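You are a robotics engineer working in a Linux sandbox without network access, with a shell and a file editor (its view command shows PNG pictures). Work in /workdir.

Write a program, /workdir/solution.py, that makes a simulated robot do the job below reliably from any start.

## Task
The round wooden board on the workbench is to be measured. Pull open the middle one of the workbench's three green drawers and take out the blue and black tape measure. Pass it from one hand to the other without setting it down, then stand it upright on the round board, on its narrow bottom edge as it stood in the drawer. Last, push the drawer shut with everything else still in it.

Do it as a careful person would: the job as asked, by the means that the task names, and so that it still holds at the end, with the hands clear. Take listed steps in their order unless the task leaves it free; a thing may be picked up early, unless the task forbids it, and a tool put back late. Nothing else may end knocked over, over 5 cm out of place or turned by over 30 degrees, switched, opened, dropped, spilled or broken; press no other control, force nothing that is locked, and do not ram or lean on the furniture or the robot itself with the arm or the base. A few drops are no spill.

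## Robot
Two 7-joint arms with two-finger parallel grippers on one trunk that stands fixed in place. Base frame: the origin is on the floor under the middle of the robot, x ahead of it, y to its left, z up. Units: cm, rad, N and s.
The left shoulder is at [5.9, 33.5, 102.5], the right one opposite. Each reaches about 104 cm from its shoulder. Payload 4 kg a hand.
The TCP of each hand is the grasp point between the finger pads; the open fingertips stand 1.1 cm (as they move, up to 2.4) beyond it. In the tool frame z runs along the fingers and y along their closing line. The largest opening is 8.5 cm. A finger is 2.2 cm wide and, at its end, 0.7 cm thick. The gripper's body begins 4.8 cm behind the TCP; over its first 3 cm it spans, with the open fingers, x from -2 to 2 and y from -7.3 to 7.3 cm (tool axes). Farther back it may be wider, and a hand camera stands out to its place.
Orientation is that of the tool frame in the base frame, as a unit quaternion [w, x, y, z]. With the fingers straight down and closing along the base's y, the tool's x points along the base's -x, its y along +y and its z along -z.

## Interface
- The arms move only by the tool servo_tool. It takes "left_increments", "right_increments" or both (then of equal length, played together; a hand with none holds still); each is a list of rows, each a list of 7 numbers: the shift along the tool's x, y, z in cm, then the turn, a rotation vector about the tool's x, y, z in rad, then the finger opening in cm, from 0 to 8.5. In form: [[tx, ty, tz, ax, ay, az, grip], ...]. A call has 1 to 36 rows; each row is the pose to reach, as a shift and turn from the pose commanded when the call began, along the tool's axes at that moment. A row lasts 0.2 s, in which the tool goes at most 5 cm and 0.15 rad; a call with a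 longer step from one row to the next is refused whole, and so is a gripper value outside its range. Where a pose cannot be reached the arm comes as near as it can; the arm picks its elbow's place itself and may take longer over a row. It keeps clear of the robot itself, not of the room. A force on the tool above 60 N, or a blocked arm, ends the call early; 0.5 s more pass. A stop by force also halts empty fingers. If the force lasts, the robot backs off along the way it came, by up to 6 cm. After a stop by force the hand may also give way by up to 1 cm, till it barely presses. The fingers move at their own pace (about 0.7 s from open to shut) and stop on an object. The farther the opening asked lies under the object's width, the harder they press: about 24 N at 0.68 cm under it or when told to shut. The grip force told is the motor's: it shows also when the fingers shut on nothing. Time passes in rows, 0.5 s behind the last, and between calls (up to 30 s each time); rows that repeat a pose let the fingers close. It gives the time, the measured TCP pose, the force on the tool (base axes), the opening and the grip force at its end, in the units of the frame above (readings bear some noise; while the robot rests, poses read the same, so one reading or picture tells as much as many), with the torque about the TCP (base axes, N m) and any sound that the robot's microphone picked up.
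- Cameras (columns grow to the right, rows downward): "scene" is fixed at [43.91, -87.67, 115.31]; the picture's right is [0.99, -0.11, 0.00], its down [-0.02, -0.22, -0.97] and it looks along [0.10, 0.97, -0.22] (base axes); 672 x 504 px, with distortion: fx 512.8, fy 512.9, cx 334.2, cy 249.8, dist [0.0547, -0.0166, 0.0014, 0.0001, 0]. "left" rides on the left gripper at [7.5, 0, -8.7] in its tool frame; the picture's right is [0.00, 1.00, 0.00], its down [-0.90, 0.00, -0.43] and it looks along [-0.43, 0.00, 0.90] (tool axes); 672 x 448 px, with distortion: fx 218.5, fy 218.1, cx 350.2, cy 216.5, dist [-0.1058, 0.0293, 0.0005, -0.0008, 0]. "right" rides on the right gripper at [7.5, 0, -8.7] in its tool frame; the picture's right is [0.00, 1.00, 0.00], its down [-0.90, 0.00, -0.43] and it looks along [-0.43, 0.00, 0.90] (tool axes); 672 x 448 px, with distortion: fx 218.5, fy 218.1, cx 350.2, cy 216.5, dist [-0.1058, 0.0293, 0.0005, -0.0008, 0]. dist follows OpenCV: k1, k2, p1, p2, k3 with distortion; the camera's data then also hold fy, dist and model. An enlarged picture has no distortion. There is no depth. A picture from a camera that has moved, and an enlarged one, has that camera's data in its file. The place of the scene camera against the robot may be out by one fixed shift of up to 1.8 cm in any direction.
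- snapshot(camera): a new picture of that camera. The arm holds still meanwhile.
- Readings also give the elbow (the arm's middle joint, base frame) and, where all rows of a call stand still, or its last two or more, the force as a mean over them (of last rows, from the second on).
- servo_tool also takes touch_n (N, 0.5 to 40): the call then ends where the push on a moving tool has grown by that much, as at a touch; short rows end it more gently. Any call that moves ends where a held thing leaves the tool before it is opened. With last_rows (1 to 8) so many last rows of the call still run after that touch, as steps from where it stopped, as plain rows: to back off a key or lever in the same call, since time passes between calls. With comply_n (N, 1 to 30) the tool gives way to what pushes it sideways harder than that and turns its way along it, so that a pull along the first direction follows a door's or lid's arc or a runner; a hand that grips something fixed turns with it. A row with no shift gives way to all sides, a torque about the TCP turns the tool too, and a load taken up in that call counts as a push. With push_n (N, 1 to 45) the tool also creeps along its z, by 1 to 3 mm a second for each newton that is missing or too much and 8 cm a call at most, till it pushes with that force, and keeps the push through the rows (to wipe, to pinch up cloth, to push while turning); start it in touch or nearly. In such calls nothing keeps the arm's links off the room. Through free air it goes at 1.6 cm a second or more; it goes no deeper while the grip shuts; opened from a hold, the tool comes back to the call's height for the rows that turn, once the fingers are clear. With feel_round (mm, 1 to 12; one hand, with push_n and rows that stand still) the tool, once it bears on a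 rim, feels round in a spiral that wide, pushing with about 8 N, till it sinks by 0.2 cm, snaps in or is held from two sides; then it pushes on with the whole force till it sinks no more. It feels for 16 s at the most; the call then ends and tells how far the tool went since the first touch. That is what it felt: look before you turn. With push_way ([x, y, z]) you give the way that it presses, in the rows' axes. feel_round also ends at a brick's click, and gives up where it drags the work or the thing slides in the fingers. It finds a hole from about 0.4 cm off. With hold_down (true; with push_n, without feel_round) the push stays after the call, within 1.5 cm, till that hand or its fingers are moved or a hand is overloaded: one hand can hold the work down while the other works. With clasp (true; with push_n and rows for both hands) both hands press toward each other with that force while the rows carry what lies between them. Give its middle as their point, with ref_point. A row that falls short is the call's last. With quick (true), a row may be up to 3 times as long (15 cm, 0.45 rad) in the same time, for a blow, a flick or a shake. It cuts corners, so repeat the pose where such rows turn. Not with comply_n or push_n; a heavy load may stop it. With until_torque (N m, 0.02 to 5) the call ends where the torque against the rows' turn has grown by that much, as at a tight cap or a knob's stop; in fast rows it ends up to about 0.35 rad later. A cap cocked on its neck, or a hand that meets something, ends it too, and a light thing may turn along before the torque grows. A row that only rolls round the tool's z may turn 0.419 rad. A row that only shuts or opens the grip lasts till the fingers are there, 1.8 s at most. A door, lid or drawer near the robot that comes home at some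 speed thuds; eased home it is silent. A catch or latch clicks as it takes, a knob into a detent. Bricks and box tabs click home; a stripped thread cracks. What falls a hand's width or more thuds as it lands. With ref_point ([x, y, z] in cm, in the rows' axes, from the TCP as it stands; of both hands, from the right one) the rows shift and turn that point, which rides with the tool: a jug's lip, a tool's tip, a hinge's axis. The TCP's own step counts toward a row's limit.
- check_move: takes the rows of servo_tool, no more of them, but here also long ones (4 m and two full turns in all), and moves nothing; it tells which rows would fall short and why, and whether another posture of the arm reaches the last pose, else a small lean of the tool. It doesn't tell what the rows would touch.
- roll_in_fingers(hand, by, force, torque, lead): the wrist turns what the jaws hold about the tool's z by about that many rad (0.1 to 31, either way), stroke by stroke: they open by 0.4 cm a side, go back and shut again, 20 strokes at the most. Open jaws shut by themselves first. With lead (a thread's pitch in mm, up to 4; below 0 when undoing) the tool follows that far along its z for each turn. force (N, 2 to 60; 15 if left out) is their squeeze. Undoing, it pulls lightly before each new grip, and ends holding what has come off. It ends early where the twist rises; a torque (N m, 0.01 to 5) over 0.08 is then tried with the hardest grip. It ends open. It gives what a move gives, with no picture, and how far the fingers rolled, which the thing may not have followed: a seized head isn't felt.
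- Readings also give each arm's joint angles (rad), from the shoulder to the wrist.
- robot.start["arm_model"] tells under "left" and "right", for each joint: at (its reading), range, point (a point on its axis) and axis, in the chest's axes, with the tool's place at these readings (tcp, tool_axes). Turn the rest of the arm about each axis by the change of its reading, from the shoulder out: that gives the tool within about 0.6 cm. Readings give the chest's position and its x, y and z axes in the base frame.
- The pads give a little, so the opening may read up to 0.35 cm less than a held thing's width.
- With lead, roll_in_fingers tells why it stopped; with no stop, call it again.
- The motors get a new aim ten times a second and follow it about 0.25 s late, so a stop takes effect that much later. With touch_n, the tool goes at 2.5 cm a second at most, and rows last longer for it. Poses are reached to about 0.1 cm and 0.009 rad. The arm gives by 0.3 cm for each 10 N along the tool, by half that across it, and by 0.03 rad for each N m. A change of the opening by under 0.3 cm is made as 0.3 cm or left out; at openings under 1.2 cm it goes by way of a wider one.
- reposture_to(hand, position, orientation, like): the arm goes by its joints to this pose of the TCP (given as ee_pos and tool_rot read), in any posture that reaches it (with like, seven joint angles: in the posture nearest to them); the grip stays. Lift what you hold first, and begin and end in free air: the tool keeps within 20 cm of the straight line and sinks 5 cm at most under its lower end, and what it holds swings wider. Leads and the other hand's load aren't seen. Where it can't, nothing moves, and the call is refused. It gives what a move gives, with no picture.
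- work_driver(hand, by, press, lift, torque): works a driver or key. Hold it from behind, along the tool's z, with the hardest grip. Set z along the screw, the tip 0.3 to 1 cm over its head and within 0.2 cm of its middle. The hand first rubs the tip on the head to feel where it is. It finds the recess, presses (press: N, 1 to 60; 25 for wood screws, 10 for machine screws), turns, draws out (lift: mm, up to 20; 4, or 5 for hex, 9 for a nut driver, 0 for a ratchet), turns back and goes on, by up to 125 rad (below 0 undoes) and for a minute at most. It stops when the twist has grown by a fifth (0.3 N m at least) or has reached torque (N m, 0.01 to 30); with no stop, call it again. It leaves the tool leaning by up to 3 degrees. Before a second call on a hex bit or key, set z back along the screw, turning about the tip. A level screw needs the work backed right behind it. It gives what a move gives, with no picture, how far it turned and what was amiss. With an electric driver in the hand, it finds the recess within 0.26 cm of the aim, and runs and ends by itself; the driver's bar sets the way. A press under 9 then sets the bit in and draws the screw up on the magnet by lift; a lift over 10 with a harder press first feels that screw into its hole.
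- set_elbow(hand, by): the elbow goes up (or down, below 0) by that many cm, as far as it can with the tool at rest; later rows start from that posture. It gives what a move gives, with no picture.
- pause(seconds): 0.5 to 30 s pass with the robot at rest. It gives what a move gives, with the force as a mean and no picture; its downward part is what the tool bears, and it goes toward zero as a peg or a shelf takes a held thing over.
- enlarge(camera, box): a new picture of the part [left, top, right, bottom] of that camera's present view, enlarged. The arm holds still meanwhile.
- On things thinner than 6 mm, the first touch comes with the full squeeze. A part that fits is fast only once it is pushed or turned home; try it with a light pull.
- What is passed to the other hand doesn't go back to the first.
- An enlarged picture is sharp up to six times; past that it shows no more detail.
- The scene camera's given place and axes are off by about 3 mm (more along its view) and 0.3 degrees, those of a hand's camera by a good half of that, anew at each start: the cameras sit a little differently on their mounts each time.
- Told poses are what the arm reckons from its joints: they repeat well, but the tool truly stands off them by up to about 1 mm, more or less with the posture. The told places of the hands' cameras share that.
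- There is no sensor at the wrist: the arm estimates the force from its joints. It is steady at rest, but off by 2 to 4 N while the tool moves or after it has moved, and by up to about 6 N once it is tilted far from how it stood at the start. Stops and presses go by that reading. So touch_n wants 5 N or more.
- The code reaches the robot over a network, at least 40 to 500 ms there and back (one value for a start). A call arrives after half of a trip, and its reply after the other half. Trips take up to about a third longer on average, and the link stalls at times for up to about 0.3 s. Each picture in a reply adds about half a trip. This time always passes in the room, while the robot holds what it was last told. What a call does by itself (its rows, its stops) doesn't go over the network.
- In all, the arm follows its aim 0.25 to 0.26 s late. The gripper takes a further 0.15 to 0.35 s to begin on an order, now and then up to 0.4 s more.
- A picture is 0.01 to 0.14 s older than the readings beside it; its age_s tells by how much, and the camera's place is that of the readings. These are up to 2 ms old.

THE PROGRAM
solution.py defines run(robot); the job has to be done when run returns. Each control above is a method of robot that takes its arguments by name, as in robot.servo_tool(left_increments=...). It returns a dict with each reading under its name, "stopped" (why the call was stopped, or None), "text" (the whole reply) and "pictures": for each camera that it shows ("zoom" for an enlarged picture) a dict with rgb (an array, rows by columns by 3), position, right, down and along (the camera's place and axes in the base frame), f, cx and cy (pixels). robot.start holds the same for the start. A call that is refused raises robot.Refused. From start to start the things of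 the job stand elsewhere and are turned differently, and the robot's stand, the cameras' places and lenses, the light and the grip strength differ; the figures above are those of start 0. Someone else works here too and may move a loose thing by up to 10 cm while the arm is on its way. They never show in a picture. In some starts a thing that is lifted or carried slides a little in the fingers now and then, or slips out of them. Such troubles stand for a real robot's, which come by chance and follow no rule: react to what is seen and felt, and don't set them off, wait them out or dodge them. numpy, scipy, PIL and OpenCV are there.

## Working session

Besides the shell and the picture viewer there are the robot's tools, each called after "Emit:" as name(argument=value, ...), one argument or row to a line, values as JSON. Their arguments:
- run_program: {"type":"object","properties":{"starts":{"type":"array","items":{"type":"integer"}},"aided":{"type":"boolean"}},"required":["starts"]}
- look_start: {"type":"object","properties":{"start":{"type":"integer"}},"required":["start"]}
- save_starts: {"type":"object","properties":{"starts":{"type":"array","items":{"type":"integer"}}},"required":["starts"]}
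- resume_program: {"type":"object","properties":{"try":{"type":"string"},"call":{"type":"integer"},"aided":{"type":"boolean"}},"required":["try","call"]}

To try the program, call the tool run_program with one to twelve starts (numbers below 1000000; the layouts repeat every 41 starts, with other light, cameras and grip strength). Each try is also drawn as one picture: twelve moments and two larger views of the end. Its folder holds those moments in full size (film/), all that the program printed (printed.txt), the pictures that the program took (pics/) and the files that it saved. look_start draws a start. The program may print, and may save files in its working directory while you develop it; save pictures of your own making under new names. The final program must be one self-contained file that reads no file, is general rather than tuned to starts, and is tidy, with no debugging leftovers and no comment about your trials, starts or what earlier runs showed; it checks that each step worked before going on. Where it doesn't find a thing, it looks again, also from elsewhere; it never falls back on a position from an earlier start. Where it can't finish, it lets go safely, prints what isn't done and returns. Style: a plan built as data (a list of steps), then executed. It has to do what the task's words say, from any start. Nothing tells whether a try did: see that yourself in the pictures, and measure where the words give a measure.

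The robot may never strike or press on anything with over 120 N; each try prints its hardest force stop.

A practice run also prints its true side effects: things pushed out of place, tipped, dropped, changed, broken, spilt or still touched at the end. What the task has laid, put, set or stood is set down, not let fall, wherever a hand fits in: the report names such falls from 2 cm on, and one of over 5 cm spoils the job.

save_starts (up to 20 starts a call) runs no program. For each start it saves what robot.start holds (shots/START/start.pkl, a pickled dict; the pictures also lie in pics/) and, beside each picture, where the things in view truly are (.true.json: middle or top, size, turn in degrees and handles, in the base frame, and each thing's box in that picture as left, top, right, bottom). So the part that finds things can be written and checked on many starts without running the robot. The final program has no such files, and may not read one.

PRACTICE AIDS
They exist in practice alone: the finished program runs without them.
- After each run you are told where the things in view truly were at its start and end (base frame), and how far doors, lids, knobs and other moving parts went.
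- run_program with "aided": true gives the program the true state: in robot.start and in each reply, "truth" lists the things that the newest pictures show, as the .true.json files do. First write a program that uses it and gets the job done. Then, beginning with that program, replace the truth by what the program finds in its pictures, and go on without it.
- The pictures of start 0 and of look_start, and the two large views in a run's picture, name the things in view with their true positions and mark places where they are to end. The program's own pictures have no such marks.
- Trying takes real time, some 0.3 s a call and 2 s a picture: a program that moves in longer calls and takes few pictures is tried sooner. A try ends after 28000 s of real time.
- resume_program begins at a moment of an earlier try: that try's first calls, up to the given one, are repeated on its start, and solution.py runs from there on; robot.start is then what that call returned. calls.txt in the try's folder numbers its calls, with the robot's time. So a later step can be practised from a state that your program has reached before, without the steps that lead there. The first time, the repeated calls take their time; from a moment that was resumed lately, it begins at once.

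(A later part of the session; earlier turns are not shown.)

```bash
cd /workdir; cat dev/e_job.py
```

```text
# ---------------------------------------------------------------- grips on the tape measure

Grasp = namedtuple("Grasp", "flaw hover entry opening width")

PAD = level_grid(np.linspace(-1, 1, 7), np.linspace(-1.3, FINGERTIP - 0.1, 12), 0).reshape(-1, 3)[:, [0, 2, 1]]
HOVER, CLEARANCE = 8, 2.6
CARRY_HEIGHT = BOARD_TOP + TAPE_FOOT + CLEARANCE
GIVING_TILTS, REACHING_TILTS, STANDING_TILTS = (0, 15, 30), (0, 15, 30, 45, 60), (0, -30, -60)
REACH = 98


def is_upright(tape):
    return tape[2, 2] > 0.9


def face_grip(x, z, tilt):
    """A grip on the two faces in the tape frame: from above, tilted toward +x, with the camera on that side."""
    return pose((x, 0, z)) @ turn(Y, tilt) @ aimed((0, 0, 0), -Z, X)


def squaring(grip):
    """The turn of the tape frame about its z that brings the camera of a gripping hand to the +x side."""
    return turn(Z, -heading_of(grip[:3, 0]))


def squared(grip):
    return squaring(grip) @ grip


def centred(hold):
    """How the tape measure sits in the tool frame once the closing fingers have set it straight between them."""
    axis = hold[:3, np.abs(hold[1, :3]).argmax()]
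    straighten = Rotation.from_rotvec(np.cross(axis, Y * np.sign(axis[1]))).as_matrix()
    return pose(hold[:3, 3] * (1, 0, 1), straighten @ hold[:3, :3])


def pad_cover(grip):
    """The share of a finger pad that lies on the reel."""
    return ramp(np.linalg.norm(carry(grip, PAD)[:, [0, 2]], axis=1), REEL_RADIUS + 0.5, REEL_RADIUS - 0.3).mean()


def hand_points(opening):
    return np.vstack([fingers(round(opening, 1)).points, PALM.points])


def headroom(points, obstacles, margin):
    """How far points have to rise to be over all the boxes beside and below them."""
    rise = 0.0
    for frame, boxes in obstacles:
        x, y, z = carry(inv(frame), points).T
        for low, high in boxes:
            over = (x > low[0] - margin) & (x < high[0] + margin) & (y > low[1] - margin) & (y < high[1] + margin)
            rise = max(rise, high[2] + margin - z[over].min(initial=np.inf))
    return rise


def from_above(tape, flaw, entry, opening, width):
    """The grasp that comes down square to the plane that the tape measure rests on."""
    axis = tape[:3, np.abs(tape[2, :3]).argmax()]
    return Grasp(flaw, pose(HOVER * axis * np.sign(axis[2])) @ entry, entry, opening, width)


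def face_grasp(tape, about, tilt, lean, obstacles):
    """The best grasp on the faces of a standing tape measure for a hand that comes straight down; None if there is none."""
    spots = [(0.5, 2.6), (1.1, 2.6)] if tilt in GIVING_TILTS else [carry(turn(Y, tilt), (2.6 if tilt > 0 else 1.8) * Z)[::2]]
    gap_pairs = [(0.8, 0.8), (0.5, 0.5)] if lean else product((0.9, 0.5, 0.3, 0.1), repeat=2)
    grasps = []
    for (x, z), gaps, margin in product(spots, gap_pairs, (0.5, 0.25, 0.05)):
        opening = TAPE_WIDTH + sum(gaps)
        entry = tape @ turn(Z, about) @ pose((0, (gaps[0] - gaps[1]) / 2, 2)) @ turn(X, lean) @ face_grip(x, z - 2, tilt)
        rise = headroom(carry(entry, hand_points(opening)), obstacles, margin)
        cover = pad_cover(face_grip(x, z + rise, tilt))
        tightness = sum(0.15 / (room + 0.1) for room in (*gaps, margin)) + 0.5 * abs(gaps[0] - gaps[1]) + abs(lean) / 4
        if cover > 0.1:
            flaw = 8 * ramp(cover, 0.5, 0) ** 2 + tightness + 0.6 * (0.5 - x) * (tilt in GIVING_TILTS)
            grasps.append(from_above(tape, flaw, raised(entry, rise), opening, TAPE_WIDTH))
    return min(grasps, key=lambda grasp: grasp.flaw, default=None)


def end_grasps(tape, obstacles):
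    """Grasps on the front and the back of the tape measure, standing or lying, that leave its bottom edge free."""
    for about, tilt in product((90, -90), (30, 45, 55, 65, 72, 80)):
        entry = tape @ pose((0.12, 0, 0)) @ turn(Z, about) @ face_grip(-0.6, -1.0, -tilt)
        rise = headroom(carry(entry, hand_points(WIDE_OPEN)), obstacles, 0.2)
        if entry[2, 2] < -0.55 and rise < 1.6:
            yield from_above(tape, 1.5 + rise + abs(tilt - 65) / 20, raised(entry, rise), WIDE_OPEN, TAPE_LENGTH)


def sliding_grasps(tape, shift, obstacles):
    """Grasps on the front and the back of a standing tape measure, by which it can be slid along on its support."""
    points = hand_points(WIDE_OPEN)[::2]
    for about, tilt, aside, z in product((90, -90), (0, -4, 4, -8, 8, -13, 13, -20, 20), (0, -0.6, 0.6), (1.5, 2.0)):
        entry = tape @ pose((0.12, aside, 0)) @ turn(Y, tilt) @ turn(Z, about) @ face_grip(0, z, 0)
        swept = carry(np.array([backed(T, back) for T in (entry, shift @ entry) for back in range(0, 13, 2)]), points)
        room = min(box_distance(carry(inv(frame), swept), boxes).min() for frame, boxes in obstacles)
        if room > 0.15:
            yield Grasp(0.5 / room + abs(tilt) / 15 + abs(aside) + z, backed(entry, 12), entry, WIDE_OPEN, TAPE_LENGTH - 0.2)


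def side_grip(held_by):
    """The second hand's grip in the tape frame: from -x, clear of the first hand and of the board to come; or None."""
    first, second = fingers(TAPE_WIDTH + 1.6), hand_points(6.0)[::2]
    spots = product(np.arange(-4.2, -1.1, 0.3), np.arange(-1.5, 0.7, 0.3), (54, 60, 66, 72))
    grips = sorted((face_grip(x, z, -tilt) for x, z, tilt in spots), key=lambda grip: grip[2, 2] - pad_cover(grip))
    for room, grip in product((0.6, 0.25), grips):
        points = carry(grip, second)
        if pad_cover(grip) > room / 2 + 0.05 and points[:, 2].min() > room - TAPE_FOOT:
            points = carry(inv(held_by), np.vstack([points, carry(grip, fingers(TAPE_WIDTH).points)]))
            if first.distance(points).min() > room and PALM.distance(points).min() > 2 * room:
                return grip
    return None


# ---------------------------------------------------------------- the job

class Job:
    """What is known of the room, and the steps that change it. A step that failed can be called again."""

    def __init__(self, robot):
        self.body = Body(robot)
        self.first_views = [self.body.view(robot.start["pictures"][camera], camera) for camera in (*HANDS, "scene")]
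        self.bench = self.drawer = self.board = self.tape = None
        self.giver = self.taker = self.meeting = None
        self.hold = None  # the tape measure's pose in the tool frame of the hand that has it
        self.tries = dict.fromkeys(HANDS, 0)

    # ------------------------------------------------------------ knowing where things are

    def pulled(self):
        return -(inv(self.bench) @ self.drawer)[0, 3]

    def put_drawer(self, frame):
        self.drawer = frame
        self.body.obstacles["drawer"] = (frame, [DRAWER_BULK])

    def drawer_middle(self):
        return carry(self.drawer, (20, 0, DRAWER_FLOOR + 3))

    def supports(self, point):
        """The planes, as poses under a point, that a thing there may rest on; at the board's rim it may lean."""
        x, y, _ = carry(inv(self.bench), point)
        outside = level_distance(point, self.board) - BOARD_RADIUS
        levels = {BOARD_TOP: outside < 2,
                  BENCH_TOP: outside > 0 and x > BENCH_EDGE and -44 < y < 55,
                  DRAWER_FLOOR: 4 - self.pulled() < x < BENCH_EDGE and abs(y) < 18}
        rim = flat(*self.board[:2], heading_of(point - self.board), BOARD_TOP) @ pose(BOARD_RADIUS * X)
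        leaning = [rim @ turn(Y, 20) @ pose(outside * X)] if -2 < outside < 5 else []
        return [pose((*point[:2], level)) for level, there in levels.items() if there] + leaning

    def holds(self, hand):
        """Whether a hand has the tape measure; shut fingers are given time to close."""
        return hand is not None and self.body.orders[hand] == 0 and self.body.grip(hand, 0) > TAPE_WIDTH - 0.6

    def look_at(self, hands, target, distance, aside=0):
        """Bring a hand's camera to bear on a point; gives that hand and its view."""
        options = []
        for hand, heading, pitch in product(hands, (0, -30, 30), (90, 70, 50)):
            tool = turn(Z, heading_of(self.bench[:3, 0]) + aside + heading) @ turn(Y, pitch) @ aimed((0, 0, 0), X, -Z)
            tool[:3, 3] = target - carry(tool @ CAMERA, distance * Z)
            options.append(Option(hand, abs(heading) / 30 + (90 - pitch) / 15, [tool]))
        for hand in hands:
            self.body.rise(hand)
        hand = self.body.begin(options).hand
        if self.body.orders[hand] != WIDE_OPEN:
            self.body.grip(hand, WIDE_OPEN)
        return hand, self.body.look(hand)

    def see_drawer(self, view, span):
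        frame = fit_marks([view], self.drawer, DRAWER_MARKS, span, 1)
        seen = marks_show([view], frame, DRAWER_MARKS) > 0.35
        if seen:
            self.put_drawer(frame)
        return seen

    def see_board(self, view, least_share, about=None):
        """Look for the board where it was, or anywhere about a point; enlarging helps where the wood is overexposed."""
        near = self.board if about is None else None
        board = sight_board(view, self.bench, least_share, near)
        if board is None:
            view = self.body.look_closer(view, near if about is None else about, 20)
            board = view and sight_board(view, self.bench, least_share, near)
        if board is not None:
            self.board = board
        return board is not None

    def see_tape(self, view, expected=None):
        view.hide(carry(self.drawer, list(product(*zip(*box)))) for box in DRAWER_RIMS)
        self.tape = sight_tape(view, self.supports, expected)
        return self.tape is not None

    def see_hold(self, hand, views):
        """Measure how the tape measure sits in a hand; gives how far that is from what was thought (cm, rad)."""
        before, self.hold = self.hold, fit_held(views, self.body.pose(hand), self.hold)
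        return gap(before, self.hold)

    def find_bench(self):
        views = self.first_views
        for about in (0, 25, -50, None):
            bench = sight_bench(views)
            if bench is not None:
                bench = fit_marks(views[:2], bench, BENCH_MARKS, 1.5, 18)
                shown = [marks_show(views[:2], bench, rows) > 0.2 for rows in HANDLE_MARKS]
                if shown[0] and any(shown[1:]):
                    self.bench = bench
                    self.body.wood = {hand: bench_warmth(view, bench) for hand, view in zip(HANDS, views)}
                    self.body.obstacles["bench"] = (bench, BENCH + BENCH_CLUTTER + NEIGHBOURS)
                    return self.put_drawer(bench)
            if about is not None:
                for hand in HANDS:
                    self.body.probe(hand, raised(self.body.pose(hand), 2) @ turn(Z, about) @ turn(Y, -6), FREE)
                views = [self.body.look(camera) for camera in (*HANDS, "scene")]
        raise Failed("the workbench with its three drawers is not to be seen")

    def find_board(self, hands=HANDS):
        looks = [(hands, (36, -12)), *product(zip(hands), ((25, -8), (40, 25), (40, -35)))]
        for lookers, (x, y) in looks:
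            target = carry(self.bench, (x, y, BENCH_TOP))
            with suppress(Blocked):
                if self.see_board(self.look_at(lookers, target, 48)[1], 0.5, target):
                    return
        raise Failed("the round board is not to be seen")

    def find_tape(self, hands, near):
        """Look for the tape measure: near a point, then in the drawer from three sides, then over the bench."""
        places = [] if near is None else [(carry(plane, 3 * Z), 0) for plane in self.supports(near)[:1]]
        places += [(self.drawer_middle(), aside) for aside in (0, 40, -40)]
        places += [(carry(self.bench, (x, y, BENCH_TOP)), 0) for x in (18, 38) for y in (0, -30, 30)]
        for place, aside in places:
            with suppress(Blocked):
                view = self.look_at(hands, place, 33, aside)[1]
                self.see_board(view, 0.4)
                if self.see_tape(view, near):
                    return
        raise Failed("the tape measure is not to be seen")

    # ------------------------------------------------------------ the drawer

    def handle_grip(self, pulled, pitch, camera_side, slant):
        level = aimed((0, 0, 0), X, camera_side * Y)
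        return backed(self.bench @ pose((-pulled, 0, HANDLE_HEIGHT)) @ turn(Y, pitch) @ level @ turn(Y, slant), 0.5)

    def off_handle(self, grip):
        """A pose in free air over the handle, farther back where the bench is near."""
        inward = (inv(self.bench) @ grip)[0, 3]
        return raised(pose(-np.interp(inward, (-20, 0), (0, 7)) * self.bench[:3, 0]) @ backed(grip, 4.5), 9)

    def sliding(self, first, middle, last):
        return [self.off_handle(first), backed(first, 4.5), first, middle, last, backed(last, 4.5), self.off_handle(last)]

    def handle_options(self, end, penalty=0.0):
        """Ways to move the drawer by its handle; the hand is pitched down less near the bench's overhanging top."""
        options = []
        stops = (self.pulled(), np.clip(8, *sorted((self.pulled(), end))), end)
        for hand, pitch, side, slant in product(HANDS, (45, 58), (1, -1), (0, -18, 18)):
            grips = [self.handle_grip(stop, np.interp(stop, (8, 20), (35, pitch)), side, slant) for stop in stops]
            if box_distance(carry(np.array(grips), hand_points(3.4)), TRUNK).min() > 2.5:
                options.append(Option(hand, penalty + abs(slant) / 25, self.sliding(*grips), end))
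        return options

    def panel_options(self, end, penalty=0.0):
        """Ways to move the open drawer by the top of its front, for where the handle is too near the trunk."""
        options = []
        for hand, y, side in product(HANDS, (0, -8, 8), (1, -1)):
            grips = [self.bench @ aimed((PANEL_MIDDLE - stop, y, PANEL_TOP + 0.4), -Z, side * Y)
                     for stop in np.linspace(self.pulled(), end, 3)]
            options.append(Option(hand, penalty + abs(y) / 16, self.sliding(*grips), end))
        return options

    def widest(self):
        """How far the drawer may come out and stay clear of the trunk."""
        return max(end for end in range(31) if box_distance(
            carry(self.bench @ pose((-end, 0, 0)), DRAWER_FRONT), TRUNK).min() > 1.5)

    def slide_drawer(self, options):
        """Take hold of the drawer, draw or ease it to where the best option ends and let go; gives the hand."""
        body, start, inward = self.body, self.drawer, self.bench[:3, 0]
        hand, _, (_, before, first, middle, last, _, _), end = body.begin(options)
        body.orders[hand] = 3.4
        body.move(hand, before, CARRYING)
        gripped = body.probe(hand, first, 0.5, touch_n=10) < 0.8 and 0.5 < body.grip(hand, 0) < 2.2
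        if gripped:
            for goal in (middle, last if end else pose(-1.2 * inward) @ last):
                if body.probe(hand, goal, 1.0) > 1.5:
                    break
            else:
                if not end:
                    body.probe(hand, pose(1.6 * inward) @ last, 0.065, touch_n=14)
< truncated lines 290-383 >
...e
        if body.probe(hand, grasp.entry, 0.3, touch_n=8) > 0.5 or abs(body.grip(hand, 0) - grasp.width) > 0.6:
            body.grip(hand, grasp.opening)
            body.move(hand, grasp.hover, CAREFUL)
            body.move(hand, lifted)
            raise Failed("the fingers missed the tape measure")
        self.hold = centred(inv(grasp.entry) @ tape)
        return grasp, lifted, detail

    def pick_up(self, hand, find_grasps, goals):
        """Lift the tape measure with a grip that suits one of the (cost, pose) goals; gives that goal's pose."""
        def ways_on(grasp, lifted):
            grip = squared(inv(centred(inv(grasp.entry) @ self.tape)))
            for (cost, goal), spin in product(goals, (0,) if grasp.width == TAPE_WIDTH else (0, 110, -110)):
                spun = pose(lifted[:3, 3], (turn(Z, spin) @ lifted)[:3, :3])
                yield cost + abs(spin) / 200, [grasp.hover, lifted, spun, goal @ grip, backed(goal @ grip, 9)], (spun, goal)

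        grasp, lifted, (spun, goal) = self.grip_tape(hand, find_grasps, ways_on)
        self.carry(hand, grasp.hover, CAREFUL)
        self.carry(hand, lifted)
        if gap(lifted, spun)[1] > 0.1:
            self.carry(hand, spun)
        return goal

    def make_room(self, hand):
        """Slide the standing tape measure off the drawer's walls where a finger has no room; tells whether it did."""
        body = self.body
        x, y, z = carry(inv(self.drawer), self.tape[:3, 3])
        way = np.clip((x, y), (10, -11), (np.inf, 11)) - (x, y)
        flaw = min((grasp.flaw for grasp in self.face_grasps(GIVING_TILTS)), default=np.inf)
        if z > PANEL_TOP or np.linalg.norm(way) < 0.8 or flaw + self.tries[hand] < 3:
            return False
        shift = pose(self.drawer[:3, :2] @ way)
        try:
            grasp, lifted, _ = self.grip_tape(hand, lambda: sliding_grasps(self.tape, shift, self.walls()),
                                              lambda grasp, _: [(0, [shift @ grasp.entry, shift @ grasp.hover], None)])
        except Blocked:
            return False
        body.probe(hand, shift @ grasp.entry, 0.2, touch_n=12)
        self.tape = body.pose(hand) @ self.hold
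        body.grip(hand, WIDE_OPEN)
        body.move(hand, backed(body.pose(hand), 12), CAREFUL)
        self.see_tape(body.look(hand), self.tape[:3, 3])
        body.move(hand, lifted)
        return True

    def carry(self, hand, goal, pace=CARRYING):
        """Move a hand that has the tape measure, and make sure that it keeps it."""
        for _ in range(3):
            arrived = self.body.probe(hand, goal, pace) < 1.2 and not self.body.readings["stopped"]
            if not (arrived and self.body.opening(hand) > TAPE_WIDTH - 0.6 or self.holds(hand)):
                raise Failed(f"the tape measure slipped from the {hand} hand")
            if arrived:
                return
        raise Failed(f"the {hand} hand did not get through with the tape measure")

    def bring(self, hand, spot, short_by=0):
        """Carry the tape measure upright to just over a spot, or that far short of it; gives its pose on the spot."""
        grip = squared(inv(self.hold))
        options = [Option(hand, 0, [stand @ pose((-short_by, 0, CLEARANCE)) @ grip, stand @ grip], stand)
                   for stand in self.standing_poses(hand, spot)]
        option = self.body.choose(options, straight=True)[0].option
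        self.carry(hand, option.poses[0])
        return option.detail

    def set_down(self, hand, stand):
        """Lower the tape measure till it is borne, let go, draw back and look at it."""
        body = self.body
        down = stand @ squared(inv(self.hold))
        self.carry(hand, raised(down, 2), CAREFUL)
        left = body.probe(hand, raised(down, -1.5), 0.12, touch_n=6)
        if not self.holds(hand) or not 0.2 < left < 3:
            body.probe(hand, raised(down, 4), CAREFUL)
            raise Failed("the tape measure did not come to rest where it should")
        body.grip(hand, min(body.opening(hand) + 2.8, WIDE_OPEN))
        body.probe(hand, backed(body.pose(hand), 6), CAREFUL)
        body.orders[hand] = WIDE_OPEN
        body.probe(hand, raised(backed(body.pose(hand), 6), 6), FREE)
        view = body.look(hand)
        self.see_board(view, 0.4)
        if not self.see_tape(view, stand[:3, 3]):
            self.find_tape([hand], stand[:3, 3])

    # ------------------------------------------------------------ the tape measure's way to the board

    def meetings(self):
        """The best poses of the tape measure for the pass, low over the bench, each with its cost for the taker."""
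        body, side = self.body, 1 if self.giver == "left" else -1
        give, take = face_grip(1, 2.6, 10), face_grip(-2.1, -0.6, -66)
        places = []
        for y, heading, lean in product(range(-48, 49, 12), (15, 40, 65, 90), (0, 22, 44)):
            point = carry(self.bench, (10, y, CARRY_HEIGHT))
            place = pose(point) @ turn(Z, side * heading) @ turn(X, -side * lean)
            cost = body.comfort(self.giver, place @ give) + lean / 60 + (90 - heading) / 60
            if np.isfinite(cost):
                cost += (level_distance(point, self.tape[:3, 3]) + level_distance(point, self.board)) / 50
                places.append((cost + body.comfort(self.taker, place @ take), place))
        places = sorted(places, key=lambda each: each[0])[:12]
        options = [Option(self.taker, cost, [backed(place @ take, 13), place @ take, raised(stand, CLEARANCE) @ take], index)
                   for index, (cost, place) in enumerate(places) for stand in self.standing_poses(self.taker, self.board)[1:3]]
        costs = {route.option.detail: route.cost for route in body.routes(self.taker, options, with_other=False)[::-1]}
        return sorted(((cost, places[index][1]) for index, cost in costs.items()), key=lambda each: each[0])[:6]

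    def choose_hands(self):
        """The giver is near the tape measure and not often blocked; the taker reaches the board."""
        def distance(hand, point):
            return level_distance(point, self.body.arms[hand].shoulder)

        self.giver = min(HANDS, key=lambda hand: (distance(OTHER[hand], self.board) > REACH, self.tries[hand] + max(
            distance(hand, self.tape[:3, 3]) / 72, distance(OTHER[hand], self.board) / 97)))
        self.taker = OTHER[self.giver]

    def last_place(self, hand):
        """Where the tape measure was last had or seen."""
        return None if hand is None or self.hold is None else self.body.pose(hand)[:3, 3]

    def put_aside(self, hand):
        """Stand what a hand has on the bare bench."""
        place = self.body.pose(hand)[:3, 3]
        self.body.make_way(OTHER[hand], [place])
        self.set_down(hand, self.bring(hand, self.free_spots(place)[0]))

    def stand_afresh(self):
        """With the nearer hand, stand a fallen tape measure on the bench so that the giver can take it by its faces."""
        body, giver, place = self.body, self.giver, self.tape[:3, 3]
        hand = min(HANDS, key=lambda hand: level_distance(place, body.arms[hand].shoulder))
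        grips = [turn(Z, about) @ face_grip(1, 2.6, tilt) for about in (90, -90) for tilt in (15, 45)]
        goals = [(min(body.comfort(giver, raised(stand @ grip, HOVER)) for grip in grips)
                  + body.comfort(hand, stand @ face_grip(0, 0, -55)) + level_distance(spot, place) / 30, raised(stand, 4))
                 for spot in self.free_spots(place)[:4] for stand in self.standing_poses(hand, spot, range(-90, 91, 30))]
        self.giver, self.taker = hand, OTHER[hand]
        body.make_way(self.taker, [place, carry(self.bench, (10, 0, 0))])
        goal = self.pick_up(hand, self.end_grasps, sorted(goals, key=lambda goal: goal[0])[:5])
        self.carry(hand, goal @ squared(inv(self.hold)))
        self.set_down(hand, raised(goal, -4))
        self.tries[giver] = 0

    def take_tape(self):
        body, trouble = self.body, Failed("the tape measure could not be gripped")
        for _ in range(5):
            if self.holds(self.giver):
                if body.opening(self.giver) < TAPE_WIDTH + 1:
                    rise = max(0, CARRY_HEIGHT - (body.pose(self.giver) @ self.hold)[2, 3])
                    return self.carry(self.giver, raised(body.pose(self.giver), rise))
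                self.put_aside(self.giver)
            if self.tape is None:
                if self.giver:
                    body.make_way(self.taker, [body.pose(self.giver)[:3, 3]])
                self.find_tape([self.giver] if self.giver else HANDS, self.last_place(self.giver))
            self.choose_hands()
            giver, on_bench = self.giver, self.tape[2, 3] > BENCH_TOP
            try:
                if not is_upright(self.tape) or on_bench and self.tries[giver] % 2:
                    self.stand_afresh()
                    continue
                body.make_way(self.taker, [self.tape[:3, 3], carry(self.bench, (10, 0, 0))])
                if not self.make_room(giver):
                    tilts = REACHING_TILTS if on_bench else GIVING_TILTS
                    self.meeting = self.pick_up(giver, lambda: self.face_grasps(tilts), self.meetings())
                    return
            except Blocked as blocked:
                self.tries[giver] += 1
                trouble = blocked
            except Moved:
                continue
        raise trouble

    def pass_tape(self):
        body = self.body
        if not self.holds(self.taker):
            if not self.holds(self.giver):
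                self.take_tape()
            self.meet()
        body.grip(self.giver, TAPE_WIDTH + 1.6)
        passed = body.opening(self.taker) > TAPE_WIDTH - 0.6
        body.probe(self.giver, backed(body.pose(self.giver), 9), CARRYING)
        if not passed:
            raise Failed("the second hand did not keep the tape measure")

    def second_grip(self):
        """The taker's grip on the tape measure as the giver has it; without room for one the giver starts afresh."""
        grip = side_grip(squared(inv(self.hold)))
        if grip is None:
            self.put_aside(self.giver)
            raise Failed("there was no room for the second hand on the tape measure")
        return grip

    def meet(self):
        """Hold the tape measure out and close the second hand on it."""
        body, giver, taker = self.body, self.giver, self.taker
        self.carry(giver, self.meeting @ squared(inv(self.hold)))
        grip = self.second_grip()
        body.orders[taker] = WIDE_OPEN
        body.begin([Option(taker, 0, [backed(self.meeting @ grip, 13), self.meeting @ grip,
                                      stand @ pose((-16, 0, CLEARANCE)) @ grip, stand @ grip])
                    for stand in self.standing_poses(taker, self.board)])
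        for _ in range(2):
            if np.all(self.see_hold(giver, [body.look(taker), body.look(giver)]) < (0.8, 0.15)):
                break
            self.carry(giver, self.meeting @ squared(inv(self.hold)), CAREFUL)
        if not self.holds(giver):
            raise Failed(f"the tape measure slipped from the {giver} hand")
        tape = body.pose(giver) @ self.hold
        take = tape @ inv(squaring(inv(self.hold))) @ self.second_grip()
        body.orders[taker] = 6.0
        body.move(taker, backed(take, 6), CARRYING)
        if body.probe(taker, take, 0.4, touch_n=8) > 0.6 or abs(body.grip(taker, 0) - TAPE_WIDTH) > 0.5:
            body.grip(taker, 6.0)
            body.probe(taker, backed(take, 13), CARRYING)
            raise Failed("the second hand missed the tape measure")
        self.hold = inv(body.pose(taker)) @ tape

    def on_board(self):
        return is_upright(self.tape) and level_distance(self.tape[:3, 3], self.board) < BOARD_RADIUS - 4

    def stand_tape(self):
        body, hand = self.body, self.taker
        body.make_way(self.giver, [self.board, body.pose(hand)[:3, 3]])
        for _ in range(4):
            if self.holds(hand):
                self.set_down(hand, self.aim_at_board())
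            if self.tape is None:
                self.find_tape([hand], self.last_place(hand))
            if self.on_board():
                return
            with suppress(Moved):
                self.pick_up(hand, lambda: self.face_grasps(STANDING_TILTS) + self.end_grasps(),
                             [(0, raised(stand, CLEARANCE)) for stand in self.standing_poses(hand, self.board)])
        raise Failed("the tape measure does not stand on the board")

    def aim_at_board(self):
        """Bring the tape measure over the middle of the board as it lies now; gives the pose that it is to stand in."""
        body, hand = self.body, self.taker
        for short_by in (16, 10, 16, None):
            if short_by is None:
                self.find_board([self.giver])
                body.make_way(self.giver, [self.board, body.pose(hand)[:3, 3]])
            else:
                self.bring(hand, self.board, short_by)
                if not self.see_board(body.look(hand), 0.15):
                    continue
            stand = self.bring(hand, self.board)
            view = body.look(hand)
            if self.see_board(view, 0.04) and level_distance(self.board, stand[:3, 3]) < 2.5 or short_by is None:
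                self.see_hold(hand, [view])
                return stand

    def clear_hands(self):
        for hand in HANDS:
            self.body.make_way(hand, [self.board, self.drawer[:3, 3]])

    def let_go(self):
        """Put down whatever is still held."""
        for hand in HANDS:
            if self.holds(hand):
                if self.holds(OTHER[hand]):
                    self.body.grip(hand, TAPE_WIDTH + 1.6)
                    self.body.probe(hand, backed(self.body.pose(hand), 9), CARRYING)
                else:
                    self.put_aside(hand)


PLAN = [
    ("find the workbench", Job.find_bench),
    ("find the round board", Job.find_board),
    ("pull the middle drawer open", Job.open_drawer),
    ("open it as far as is needed", Job.open_wider),
    ("take the tape measure out", Job.take_tape),
    ("pass it to the other hand", Job.pass_tape),
    ("stand it on the round board", Job.stand_tape),
    ("move the hands away", Job.clear_hands),
    ("push the drawer shut", Job.shut_drawer),
    ("clear the hands", Job.clear_hands),
]
ATTEMPTS = 6


def run(robot):
    job = Job(robot)
    for number, (name, step) in enumerate(PLAN):
        job.body.least_margin = MARGIN
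        for _ in range(ATTEMPTS):
            try:
                step(job)
                break
            except (Failed, robot.Refused) as trouble:
                print(f"{name}: {trouble}")
                if isinstance(trouble, Blocked):
                    job.body.least_margin /= 3
        else:
            with suppress(Failed, robot.Refused):
                job.let_go()
            print("Not done:", "; ".join(name for name, _ in PLAN[number:]))
            return
    print("Done.")
```

```bash
cd /workdir; sed -n 286,386p dev/e_job.py; cat dev/trailer.py dev/inject.py dev/inj.sh dev/dev.sh dev/build.sh
```

```text
                    break
            else:
                if not end:
                    body.probe(hand, pose(1.6 * inward) @ last, 0.065, touch_n=14)
            self.put_drawer(start @ pose(((body.pose(hand) - first)[:3, 3] @ inward, 0, 0)))
            gripped = body.opening(hand) > 0.5
        body.grip(hand, 3.2)
        released = body.pose(hand)
        body.probe(hand, backed(released, 4.5), CAREFUL)
        body.probe(hand, self.off_handle(released), FREE)
        if not gripped:
            span = 2 + abs(self.pulled() + (inv(self.bench) @ start)[0, 3])
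            self.put_drawer(fit_marks([body.look(hand)], self.drawer, HANDLE_MARKS[0], span, 1))
            raise Failed("the fingers missed or lost the drawer")
        return hand

    def look_into_drawer(self, hand):
        self.body.make_way(OTHER[hand], [self.drawer_middle()])
        for aside, span in ((0, 1.5), (30, 30), (-30, 30)):
            view = self.look_at([hand], self.drawer_middle(), 33, aside)[1]
            if self.see_drawer(view, span):
                break
        if self.pulled() < 19:
            raise Failed("the drawer is not open")
        self.see_tape(view)

    def open_drawer(self):
        options = []
        for end in range(self.widest(), 20, -1):
            if len(options) < 60:
                options += self.handle_options(end, (30 - end) / 3)
        self.look_into_drawer(self.slide_drawer(options))

    def open_wider(self):
        """Draw the drawer out farther if the tape measure is near or under the bench's top."""
        covered = self.tape is None or carry(inv(self.bench), self.tape[:3, 3])[0] > -7
        if covered and self.pulled() < self.widest() - 2:
            with suppress(Blocked):
                self.look_into_drawer(self.slide_drawer(self.panel_options(self.widest())))

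    def shut_drawer(self):
        for _ in range(2):
            self.slide_drawer(self.handle_options(0) + (self.panel_options(16, 4) if self.pulled() > 19 else []))
            if self.pulled() < 0.7:
                return
        raise Failed("the drawer is not shut")

    # ------------------------------------------------------------ picking up and setting down

    def standing_poses(self, hand, spot, asides=(0, -15, 15, -30, 30, -45, 45)):
        """Poses for the tape measure upright on a spot, its +x turned away from this hand's shoulder."""
        outward = heading_of(spot - self.body.arms[hand].shoulder)
        return [flat(*spot[:2], outward + aside, spot[2] + TAPE_FOOT) for aside in asides]

    def free_spots(self, near):
        """Places on the bare strip along the bench's front edge, the nearest first."""
        spots = carry(self.bench, [(8, y, BENCH_TOP) for y in range(-25, 46, 10)])
        spots = spots[level_distance(spots, self.board) > BOARD_RADIUS + 7]
        return spots[level_distance(spots, near).argsort()]

    def walls(self):
        board = [(flat(*self.board[:2], heading), [BOARD_STRIP]) for heading in range(0, 180, 30)]
        return [(self.bench, BENCH[:1]), (self.drawer, DRAWER_RIMS), *board]

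    def face_grasps(self, tilts):
        styles = product((0, 180), tilts, (0, -5, 5, -10, 10)) if is_upright(self.tape) else []
        obstacles = [*self.walls(), (self.drawer, [DRAWER_CONTENTS])]
        return list(filter(None, (face_grasp(self.tape, *style, obstacles) for style in styles)))

    def end_grasps(self):
        return list(end_grasps(self.tape, self.walls()))

    def grip_tape(self, hand, find_grasps, ways_on):
        """Close a hand on the tape measure, after a last look at it from close by.

        ways_on(grasp, lifted) gives the options that may follow a grasp. Gives the grasp, a pose in free air over it
        and the detail of the chosen option.
        """
        body, expected, options = self.body, self.tape, []
        grasps = sorted(find_grasps(), key=lambda grasp: grasp.flaw + body.comfort(hand, grasp.hover))
        for grasp, back in product(grasps[:6], (0, 25)):
            rise = max(CARRY_HEIGHT - expected[2, 3] - (grasp.hover - grasp.entry)[2, 3], 1)
            lifted = body.leaned_back(hand, raised(grasp.hover, rise), back)
            options += [Option(hand, cost + grasp.flaw + back / 25, [lifted, grasp.hover, grasp.entry, *poses], detail)
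                        for cost, poses, detail in ways_on(grasp, lifted)]
        _, _, (lifted, hover, planned, *_), detail = body.begin(options)
        body.orders[hand] = WIDE_OPEN
        body.move(hand, hover)
        seen = self.see_tape(body.look(hand), expected[:3, 3])
        grasps = [grasp for grasp in (find_grasps() if seen else []) if np.all(gap(grasp.entry, planned) < (2.5, 0.35))]
        if not grasps or is_upright(self.tape) != is_upright(expected):
            body.move(hand, lifted)
            raise Moved("the tape measure is not where it was seen")
        grasp = min(grasps, key=lambda grasp: grasp.flaw + 8 * gap(grasp.entry, planned)[1])
        body.orders[hand] = grasp.opening
        body.move(hand, grasp.hover, CAREFUL)
        body.move(hand, pose((grasp.hover + grasp.entry)[:3, 3] / 2, grasp.entry[:3, :3]), CAREFUL)
        tape, self.tape = self.tape, None
        if body.probe(hand, grasp.entry, 0.3, touch_n=8) > 0.5 or abs(body.grip(hand, 0) - grasp.width) > 0.6:
            body.grip(hand, grasp.opening)
            body.move(hand, grasp.hover, CAREFUL)


# ================================================================ development wrapper
import pickle as _pickle
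np.set_printoptions(precision=2, suppress=True, linewidth=200)
_LOG, _SHOTS, _STATE = [], [], {"truth": {}}
VERBOSE = False


def _say(*a, show=False):
    line = f"[{_STATE.get('n', 0)} {_STATE.get('t', 0):.0f}s] " + " ".join(map(str, a))
    _LOG.append(line)
    if VERBOSE or show:
        print(line)


class _Proxy:
    def __init__(s, r):
        s.r, s.start, s.Refused, s.n = r, r.start, r.Refused, 0
        s.note(r.start)

    def note(s, reply):
        if reply.get("pictures"):
            _STATE["truth"] = {t["name"]: t for t in reply.get("truth", [])}

    def __getattr__(s, name):
        def call(**kw):
            s.n += 1
            _STATE["n"] = s.n
            if s.n > 260:
                raise RuntimeError("budget")
            try:
                reply = getattr(s.r, name)(**kw)
            except s.Refused as e:
                _say("REFUSED", name, str(e)[:150], show=True)
                raise
            _STATE["t"] = reply.get("t", _STATE.get("t", 0))
            s.note(reply)
            extra = [l for l in reply["text"].split("\n") if l and not l.startswith(("left_", "right_", "chest", "t:", "taken")) and "joints allow" not in l]
            if name in ("snapshot", "enlarge"):
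                b = _STATE["job"].body
                _SHOTS.append(dict(n=s.n, cam=kw["camera"], pic={k: v for k, v in reply["pictures"][kw["camera"] if name == "snapshot" else "zoom"].items() if k != "rgb"}, truth=_STATE["truth"],
                                   readings={k: v for k, v in b.readings.items() if k not in ("pictures", "arm_model")},
                                   known={k: np.copy(v) for k, v in vars(_STATE["job"]).items() if isinstance(v, np.ndarray)}, step=_STATE.get("step")))
            else:
                h = kw.get("hand") or ("left" if "left_increments" in kw else "right")
                _LOG.append(f"    {s.n} {name[:4]} {h[0]} p={np.array(reply[h + '_ee_pos'])} w={reply['left_gripper_width']},{reply['right_gripper_width']} G={reply[h + '_grip_force']} F={np.array(reply[h + '_force'])} q={np.array(reply[h + '_joint angles'])}")
                if extra:
                    _say(name[:4], h, " | ".join(extra)[:260], show=not ("touch_n" in kw and kw["touch_n"] in (6, 14)))
            return reply
        return call


def _true(name):
    return next((t for k, t in _STATE["truth"].items() if name in k), None)


def _tape_error(T):
    t = _true("tape")
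    if t is None:
        return ""
    return f"err {(np.array(t['centre']) - T[:3, 3]) @ T[:3, :3]} yaw {(heading_of(T[:3, 0]) - t['yaw'] + 180) % 360 - 180:.0f} tilt {np.degrees(np.arccos(np.clip(T[2, 2], -1, 1))):.0f}/{t['tilt']}"


def _hook(name, report):
    plain = getattr(Job, name)

    def hooked(job, *a, **k):
        before = None if job.hold is None else job.hold.copy()
        out = _STATE["out"] = plain(job, *a, **k)
        _say(name, report(job, before, *a))
        return out
    setattr(Job, name, hooked)


def _rel(job):
    if job.tape is None:
        return "NONE"
    T = inv(job.drawer) @ job.tape
    return f"{T[:3, 3]} {heading_of(T[:3, 0]):.0f} up={T[2, 2]:.0f} " + _tape_error(job.tape)


_hook("see_tape", lambda job, *a: _rel(job))
_hook("see_drawer", lambda job, *a: f"{_STATE['out']} s={job.pulled():.2f} " + (f"err {np.array(_true('drawer')['handles'][0][:2]) - job.drawer[:2, 3]}" if _true("drawer") else ""))
_hook("see_board", lambda job, before, view, share, *a: f"{_STATE['out']} {share} {job.board} " + (f"err {(np.array(_true('board')['centre']) - job.board)[:2]}" if _true("board") and job.board is not None else ""))
_hook("see_hold", lambda job, before, hand, *a: f"moved {as_row(inv(before) @ job.hold)[[0, 2, 4]] * (1, 1, 57.3)} " + _tape_error(job.body.pose(hand) @ job.hold) + " prior " + _tape_error(job.body.pose(hand) @ before))
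_plain_init = Job.__init__


def _init(job, robot):
    _STATE["job"] = job
    _plain_init(job, robot)


Job.__init__ = _init


def _named(name, step):
    def go(job, *a):
        _STATE["step"] = name
        _say("==", name)
        return step(job, *a)
    return go


PLAN = [(name, _named(name, step), *rest) for name, step, *rest in PLAN]
_plain_run = run


def run(robot):
    try:
        _plain_run(_Proxy(robot))
    finally:
        open("log.txt", "w").write("\n".join(_LOG) + "\n")
        _pickle.dump(_SHOTS, open("shots.pkl", "wb"))


# ---------------------------------------------------------------- injected drops (development only)
SCENES = None
_plain_carry = Job.carry


def _carry(job, hand, goal, *a):
    _plain_carry(job, hand, goal, *a)
    key = (_STATE["step"][:4])
    _STATE[key] = _STATE.get(key, 0) + 1
    scene = SCENES.get(round(job.body.robot.start["left_ee_pos"][0] * 100), [])
    for step, count, lean, *ahead in scene:
        if (step, count) == (key, _STATE[key]):
            body = job.body
            if ahead:
                way = (job.board - goal[:3, 3]) * (1, 1, 0)
                goal = pose(ahead[0] * unit(way)) @ goal
                body.probe(hand, goal, CARRYING)
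            tape = goal @ job.hold
            _say("INJECT", scene, "at", carry(inv(job.bench), tape[:3, 3]), show=True)
            if lean:
                sign = 1 if (tape[:3, 1] @ (body.arms[hand].shoulder - tape[:3, 3])) < 0 else -1
                body.probe(hand, tape @ turn(X, sign * lean) @ inv(job.hold), CARRYING)
            body.grip(hand, 7)
            body.probe(hand, raised(body.pose(hand), 4), CARRYING)
            body.grip(hand, 0)
            _plain_carry(job, hand, raised(goal, 4), *a)


Job.carry = _carry
# usage: bash dev/inj.sh '{start:[(step,count,lean)]}'
cd /workdir; bash dev/dev.sh; python3 - "$1" <<'P'
import sys,pickle
sc=eval(sys.argv[1]); m={round(pickle.load(open(f'shots/{i}/start.pkl','rb'))['left_ee_pos'][0]*100):v for i,v in sc.items()}
s=open('dev/inject.py').read().replace('SCENES = None',f'SCENES = {m}')
open('solution.py','a').write(s)
P
cd /workdir; bash dev/build.sh; cat prog.py dev/trailer.py > solution.py
#!/bin/bash
cd /workdir; cat dev/a_head.py dev/b_shapes.py dev/c_vision.py $(ls dev/d_body.py dev/e_job.py 2>/dev/null) > prog.py
```

```bash
cd /workdir; cat dev/mock.py dev/drop.py dev/all.sh t10.py t8.py; ls runs; cat dev/ed.py
```

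```text
# kinematic stand-in for the robot: checks the planning over layouts without the simulator
import sys,pickle,json,os,time,traceback
sys.path.insert(0,'/workdir')
import prog; prog._say=lambda *a:0
from prog import *
np.set_printoptions(precision=2,suppress=True,linewidth=200)
TAPES={0:(9.9,12.8,178),2:(12.7,9.1,-2),4:(10.4,12.5,-155),5:(11.6,12.2,160),6:(10.4,11.5,-176),8:(16.5,4.9,91),9:(13,8.8,-177),10:(15.2,8.3,-89),12:(16.1,-7.3,93),17:(13.5,11.9,138),18:(11.2,12.2,-100)}
if os.path.exists('/workdir/dev/tapes.json'): TAPES.update({int(k):v for k,v in json.load(open('/workdir/dev/tapes.json')).items()})
BOARDS={1:(73.5,-9.5),7:(93.5,-12.5),11:(87.6,.2),16:(93.5,-2.5),22:(86.5,-7.5),26:(71.3,48.3),35:(88,.5),39:(81,3.5)}
for i in range(41):
    f=f'/workdir/shots/{i}/pics/000_scene.true.json'
    if os.path.exists(f): BOARDS[i]=[t for t in json.load(open(f))['things'] if 'board' in t['name']][0]['centre'][:2]
    BOARDS[i]=np.array([*BOARDS[i],87.])
class Mock:
    class Refused(Exception): pass
    def __init__(s,i):
        s.start=pickle.load(open(f'/workdir/shots/{i}/start.pkl','rb')); s.arm={h:Arm(s.start,h) for h in HANDS}
        s.q={h:np.array([s.start[h+'_joint angles']]) for h in HANDS}; s.w={h:8.5 for h in HANDS}; s.t=0; s.n=0; s.job=None; s.log=[]; s.hist=[]
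    def reply(s,stopped=None):
        s.n+=1
        if s.n>300: raise RuntimeError('budget')
        r={'stopped':stopped,'t':s.t}
        for h in HANDS:
            T=s.arm[h].forward(s.q[h])[0][0]; r[h+'_ee_pos']=T[:3,3]; r[h+'_tool_rot']=np.roll(Rotation.from_matrix(T[:3,:3]).as_quat(),1)
            r[h+'_joint angles']=s.q[h][0]; r[h+'_gripper_width']=s.w[h]; r[h+'_force']=[0,0,0]
        s.hist.append({h:s.q[h].copy() for h in HANDS})
        return r
    def servo_tool(s,left_increments=None,right_increments=None,touch_n=None):
        h='left' if left_increments else 'right'; rows=np.array(left_increments or right_increments); assert len(rows)<=36
        T0=s.arm[h].forward(s.q[h])[0][0]; s.t+=.5; st=None
        if touch_n in (6,14): rows=rows[:int(len(rows)*.6)]; st='force'
        for row in rows:
            q,miss=s.arm[h].approach(s.q[h],T0@from_rows(row[None,:6]),3); s.t+=.2
            if miss[0]>5e-3 or s.arm[h].slack(q)[0]<0: s.log.append(f'short {h} {q[0]}'); break
            s.q[h]=q
        g=rows[-1,6]; s.w[h]=g if g else (1.0 if (T0[2,3]<73.5 or 80<T0[2,3]<81) and s.w[h]<3.5 else 7.0 if s.w[h]==8.5 else 3.2 if s.w[h]>3 else s.w[h])
        return s.reply(st)
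    def reposture_to(s,hand,position,orientation,like):
        s.t+=3.3*np.abs(s.q[hand]-like).max(); s.q[hand]=np.array([like]); return s.reply()
    def snapshot(s,camera):
        s.t+=.4; return {'pictures':{camera:s.start['pictures'][camera]}}
def one(i,tape,verbose=False):
    m=Mock(i); job=Job(m); m.job=job; t0=time.time(); notes=[]
    def see_tape(view,e=None):
        if job.hold is None: job.tape=job.drawer@flat(*tape,DRAWER_FLOOR+TAPE_FOOT)
        elif job.meeting is None: job.tape=job.tape if job.tape is not None else job.last_seen
        else: job.tape=flat(*job.board[:2],0,BOARD_TOP+TAPE_FOOT)
        job.last_seen=job.tape; return True
    job.see_tape=see_tape; job.see_drawer=lambda *a:True; job.see_hold=lambda *a:np.zeros(2)
    def see_board(*a):
        job.board=BOARDS[i]; return True
    job.see_board=see_board
    routes=job.body.routes; best=[]
    def logged(hand,options,*a,**k):
        r=routes(hand,options,*a,**k)
        if options: best.append(f"{hand[0]}{r[0].cost:.1f}{'s' if r[0].posture is not None else ''}" if r else hand[0]+'-')
        return r
    job.body.routes=logged
    for name,step in PLAN:
        try:
            step(job); notes.append(step.__name__[:4]+':'+','.join(best)); best.clear()
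            if step is Job.open_drawer: notes.append(f's={job.pulled():.0f}')
        except Failed as e:
            notes.append(f'FAILED {name}: {e} {best}')
            if verbose: traceback.print_exc()
            break
    print(i,tape,' '.join(notes[1:]),*m.log,f't={m.t:.0f} n={m.n} cpu={time.time()-t0:.0f}',flush=True)
    return m
if __name__=='__main__':
    keys=sorted(TAPES)
    for i in map(int,sys.argv[1:]): one(i,TAPES.get(i) or TAPES[keys[i%len(keys)]],len(sys.argv)==2)
# mock with a tracked tape measure and random drops: how often is the re-pick blocked?
import sys,time,traceback
sys.path[:0]=['/workdir','/workdir/dev']
from mock import *
import prog
class World(Mock):
    def __init__(s,i):
        super().__init__(i); s.tape=None; s.held={}; s.drop=None; s.dropped=None; s.order=[]
    def tool(s,h): return s.arm[h].forward(s.q[h])[0][0]
    def now(s):
        for h,(H,w) in s.held.items(): return s.tool(h)@H
        return s.tape
    def rest(s,T,att=None,spin=0,shift=(0,0)):
        p=T[:3,3]+(*shift,0); P=s.job.supports(p)
        if not P: raise RuntimeError('lost')
        level=P[0][2,3]
        if att is None: att=0 if T[2,2]>.7 else 1 if T[2,1]>0 else 2
        A,h=RESTING[att]; v=T[:3,0] if abs(T[2,0])<.9 else T[:3,1]
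        return flat(p[0],p[1],heading_of(v)+spin,level+h)@A
    def servo_tool(s,left_increments=None,right_increments=None,touch_n=None):
        h='left' if left_increments else 'right'; g=(left_increments or right_increments)[-1][6]; w0=s.w[h]
        if g>0 and h in s.held:
            T=s.now(); del s.held[h]
            if not s.held: s.tape=s.rest(T)
        r=super().servo_tool(left_increments,right_increments,touch_n)
        if g==0 and s.now() is not None:
            H=inv(s.tool(h))@s.now()
            if h in s.held: s.w[h]=s.held[h][1]
            elif w0>1 and np.linalg.norm(H[:3,3])<6:
                w=3.2 if abs(H[1,1])>.8 else 7.1; s.held[h]=(centred(H),w); s.w[h]=w; s.order.append(h[0]+('' if w<4 else 'e'))
            elif s.w[h]!=1.0: s.w[h]=0.
            if s.drop and len(s.held)==1 and h in s.held and s.drop(s,h):
                s.drop=None; s.w[h]=0.; s.held={}
        r[h+'_gripper_width']=s.w[h]; return r
def case(i,phase,seed,verbose=False):
    rng=np.random.default_rng([i,seed]); m=World(i); job=Job(m); m.job=job; t0=time.time()
    def see_tape(view,e=None):
        if m.tape is None and not m.held: m.tape=job.drawer@flat(*TAPES[i],DRAWER_FLOOR+TAPE_FOOT)
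        if not m.order: m.tape=job.drawer@flat(*TAPES[i],DRAWER_FLOOR+TAPE_FOOT)
        job.tape=m.tape.copy(); return True
    def see_board(*a): job.board=BOARDS[i]; return True
    job.see_tape=see_tape; job.see_board=see_board; job.see_drawer=lambda *a:True; job.see_hold=lambda *a:np.zeros(2)
    plain=job.carry; state={}
    def carrying(hand,goal,*a):
        key=state['step'][:4]; state[key]=state.get(key,0)+1
        if (key,state[key])==phase and m.dropped is None:
            A=m.now(); B=goal@inv(m.tool(hand))@A
            for _ in range(50):
                share=rng.uniform(0,1); T=(A@from_rows(share*as_row(inv(A)@B)[None]))[0]; att=rng.choice([0,1,2],p=[.5,.25,.25])
                try: R=m.rest(T,att,rng.normal(0,25),rng.normal(0,2.5,2))
                except RuntimeError: continue
                x,y,z=carry(inv(job.bench),R[:3,3])
                if z>85 and x>3.5 and abs(level_distance(R[:3,3],job.board)-BOARD_RADIUS)>3.5: break
            else: return plain(hand,goal,*a)
            m.dropped=f'({x:.0f},{y:.0f},{z:.0f}) h{heading_of((inv(job.bench)@R)[:3,0]):.0f} att{att}'
            job.body.probe(hand,T@inv(A)@m.tool(hand),2); m.held={}; m.tape=R; m.w[hand]=0.; job.body.readings=m.reply(); m.order.append('X')
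        return plain(hand,goal,*a)
    job.carry=carrying; fails=[]; ok=True
    for name,step in PLAN[:7]:
        job.body.least_margin=MARGIN; state['step']=name
        for _ in range(ATTEMPTS):
            try: step(job); break
            except Failed as e:
                fails.append(name[:4]+':'+type(e).__name__[0])
                if verbose: traceback.print_exc()
                if isinstance(e,Blocked): job.body.least_margin/=3
            except RuntimeError as e: fails.append(str(e)); ok=False; break
        else: ok=False
        if not ok: break
    print(i,phase,seed,'ok' if ok else 'FAIL',m.dropped,' '.join(m.order),' '.join(fails),*m.log[:2],f'n={m.n} cpu={time.time()-t0:.0f}',flush=True)
    return m
PHASES={'p':('pass',1),'s':('stan',1),'t':('stan',2)}
if __name__=='__main__':
    for a in sys.argv[1:]:
        i,p,seed=a.split(','); case(int(i),PHASES[p],int(seed),len(sys.argv)==2)
cd /workdir; bash dev/build.sh; (timeout 560 python3 dev/mock.py $(seq 0 2 40) > /tmp/m0.txt 2>&1 &  timeout 560 python3 dev/mock.py $(seq 1 2 40) > /tmp/m1.txt 2>&1; wait); sort -n /tmp/m0.txt /tmp/m1.txt > /tmp/m.txt
import sys; sys.path[:0]=['/workdir','/workdir/dev']
from off import *
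for pat in sys.argv[1:]:
    for s in shots(pat):
        if s['step'].startswith('stand') and 2.6<s['body'].opening(s['cam'])<7.6 and 'zoom' not in s['name']:
            tool=s['body'].pose(s['cam']); H=s['known']['hold']; F=fit_held([s['view']],tool,H); T=tool@F; P=tool@H; t=s['true']('tape')
            m=TapeMatch(s['view'],P[:3,3]); d=(T-P)[:3,3]
            print(f"{np.linalg.norm(d):.1f}",s['name'],'dz',round(d[2],1),'turn',round(np.degrees(gap(H,F)[1])),np.array(m.agreement(T)),round(m.score(T)),round(m.score(P)),'' if t is None else f"err {(T[:3,3]-t['centre']).round(1)} prior {(P[:3,3]-t['centre']).round(1)} tilt {t['tilt']}",flush=True)
import sys; sys.path[:0]=['/workdir','/workdir/dev']
from off import *
ims=[]
for pat in sys.argv[1:]:
    for s in shots(pat):
        if s['step'].startswith('stand') and 2.6<s['body'].opening(s['cam'])<7.6 and 'zoom' not in s['name']:
            T=s['body'].pose(s['cam'])@s['known']['hold']; im=outline(s,T); h,w=im.shape[:2]
            im=np.ascontiguousarray(im[int(h*.2):int(h*.8),int(w*.33):int(w*.72)]); cv2.putText(im,s['name'],(5,20),0,.7,(255,255,0),2); ims.append(im)
sheet(ims,6,300)
004_start0
005_start0
006_start10
006_start12
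006_start15
006_start17
006_start18
006_start2
006_start3
006_start4
006_start5
006_start6
006_start8
006_start9
007_start9
008_start9
009_start9
010_start9
011_start9
012_start0
012_start1
012_start13
012_start14
012_start26
012_start3
013_start44
013_start48
013_start52
013_start55
013_start56
013_start57
013_start60
013_start67
014_start20
014_start21
014_start22
014_start23
014_start24
014_start25
014_start27
014_start28
014_start52
014_start55
014_start56
014_start60
015_start22
015_start28
015_start29
015_start30
015_start31
015_start32
015_start33
015_start34
015_start35
015_start36
015_start37
015_start55
016_start10279
016_start10282
016_start1033
016_start1053
016_start32
016_start34
016_start38
016_start39
016_start40
016_start73
017_start38
018_start1
018_start13
018_start17
018_start2
018_start3
018_start5
018_start6
018_start9
019_start3
020_start3
021_start3
022_start13
022_start14
022_start20
022_start24
022_start26
022_start3
022_start5
022_start9
def sub(path, pairs):
    s=open(path).read()
    for a,b in pairs:
        assert s.count(a)==1,(s.count(a),a)
        s=s.replace(a,b)
    open(path,'w').write(s)
def between(path,a,b,new):
    s=open(path).read(); i=s.index(a); j=s.index(b,i) if b else len(s)
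    open(path,'w').write(s[:i]+new+s[j:])
A,S,V,B,J=('/workdir/dev/'+n+'.py' for n in ('a_head','b_shapes','c_vision','d_body','e_job'))
```

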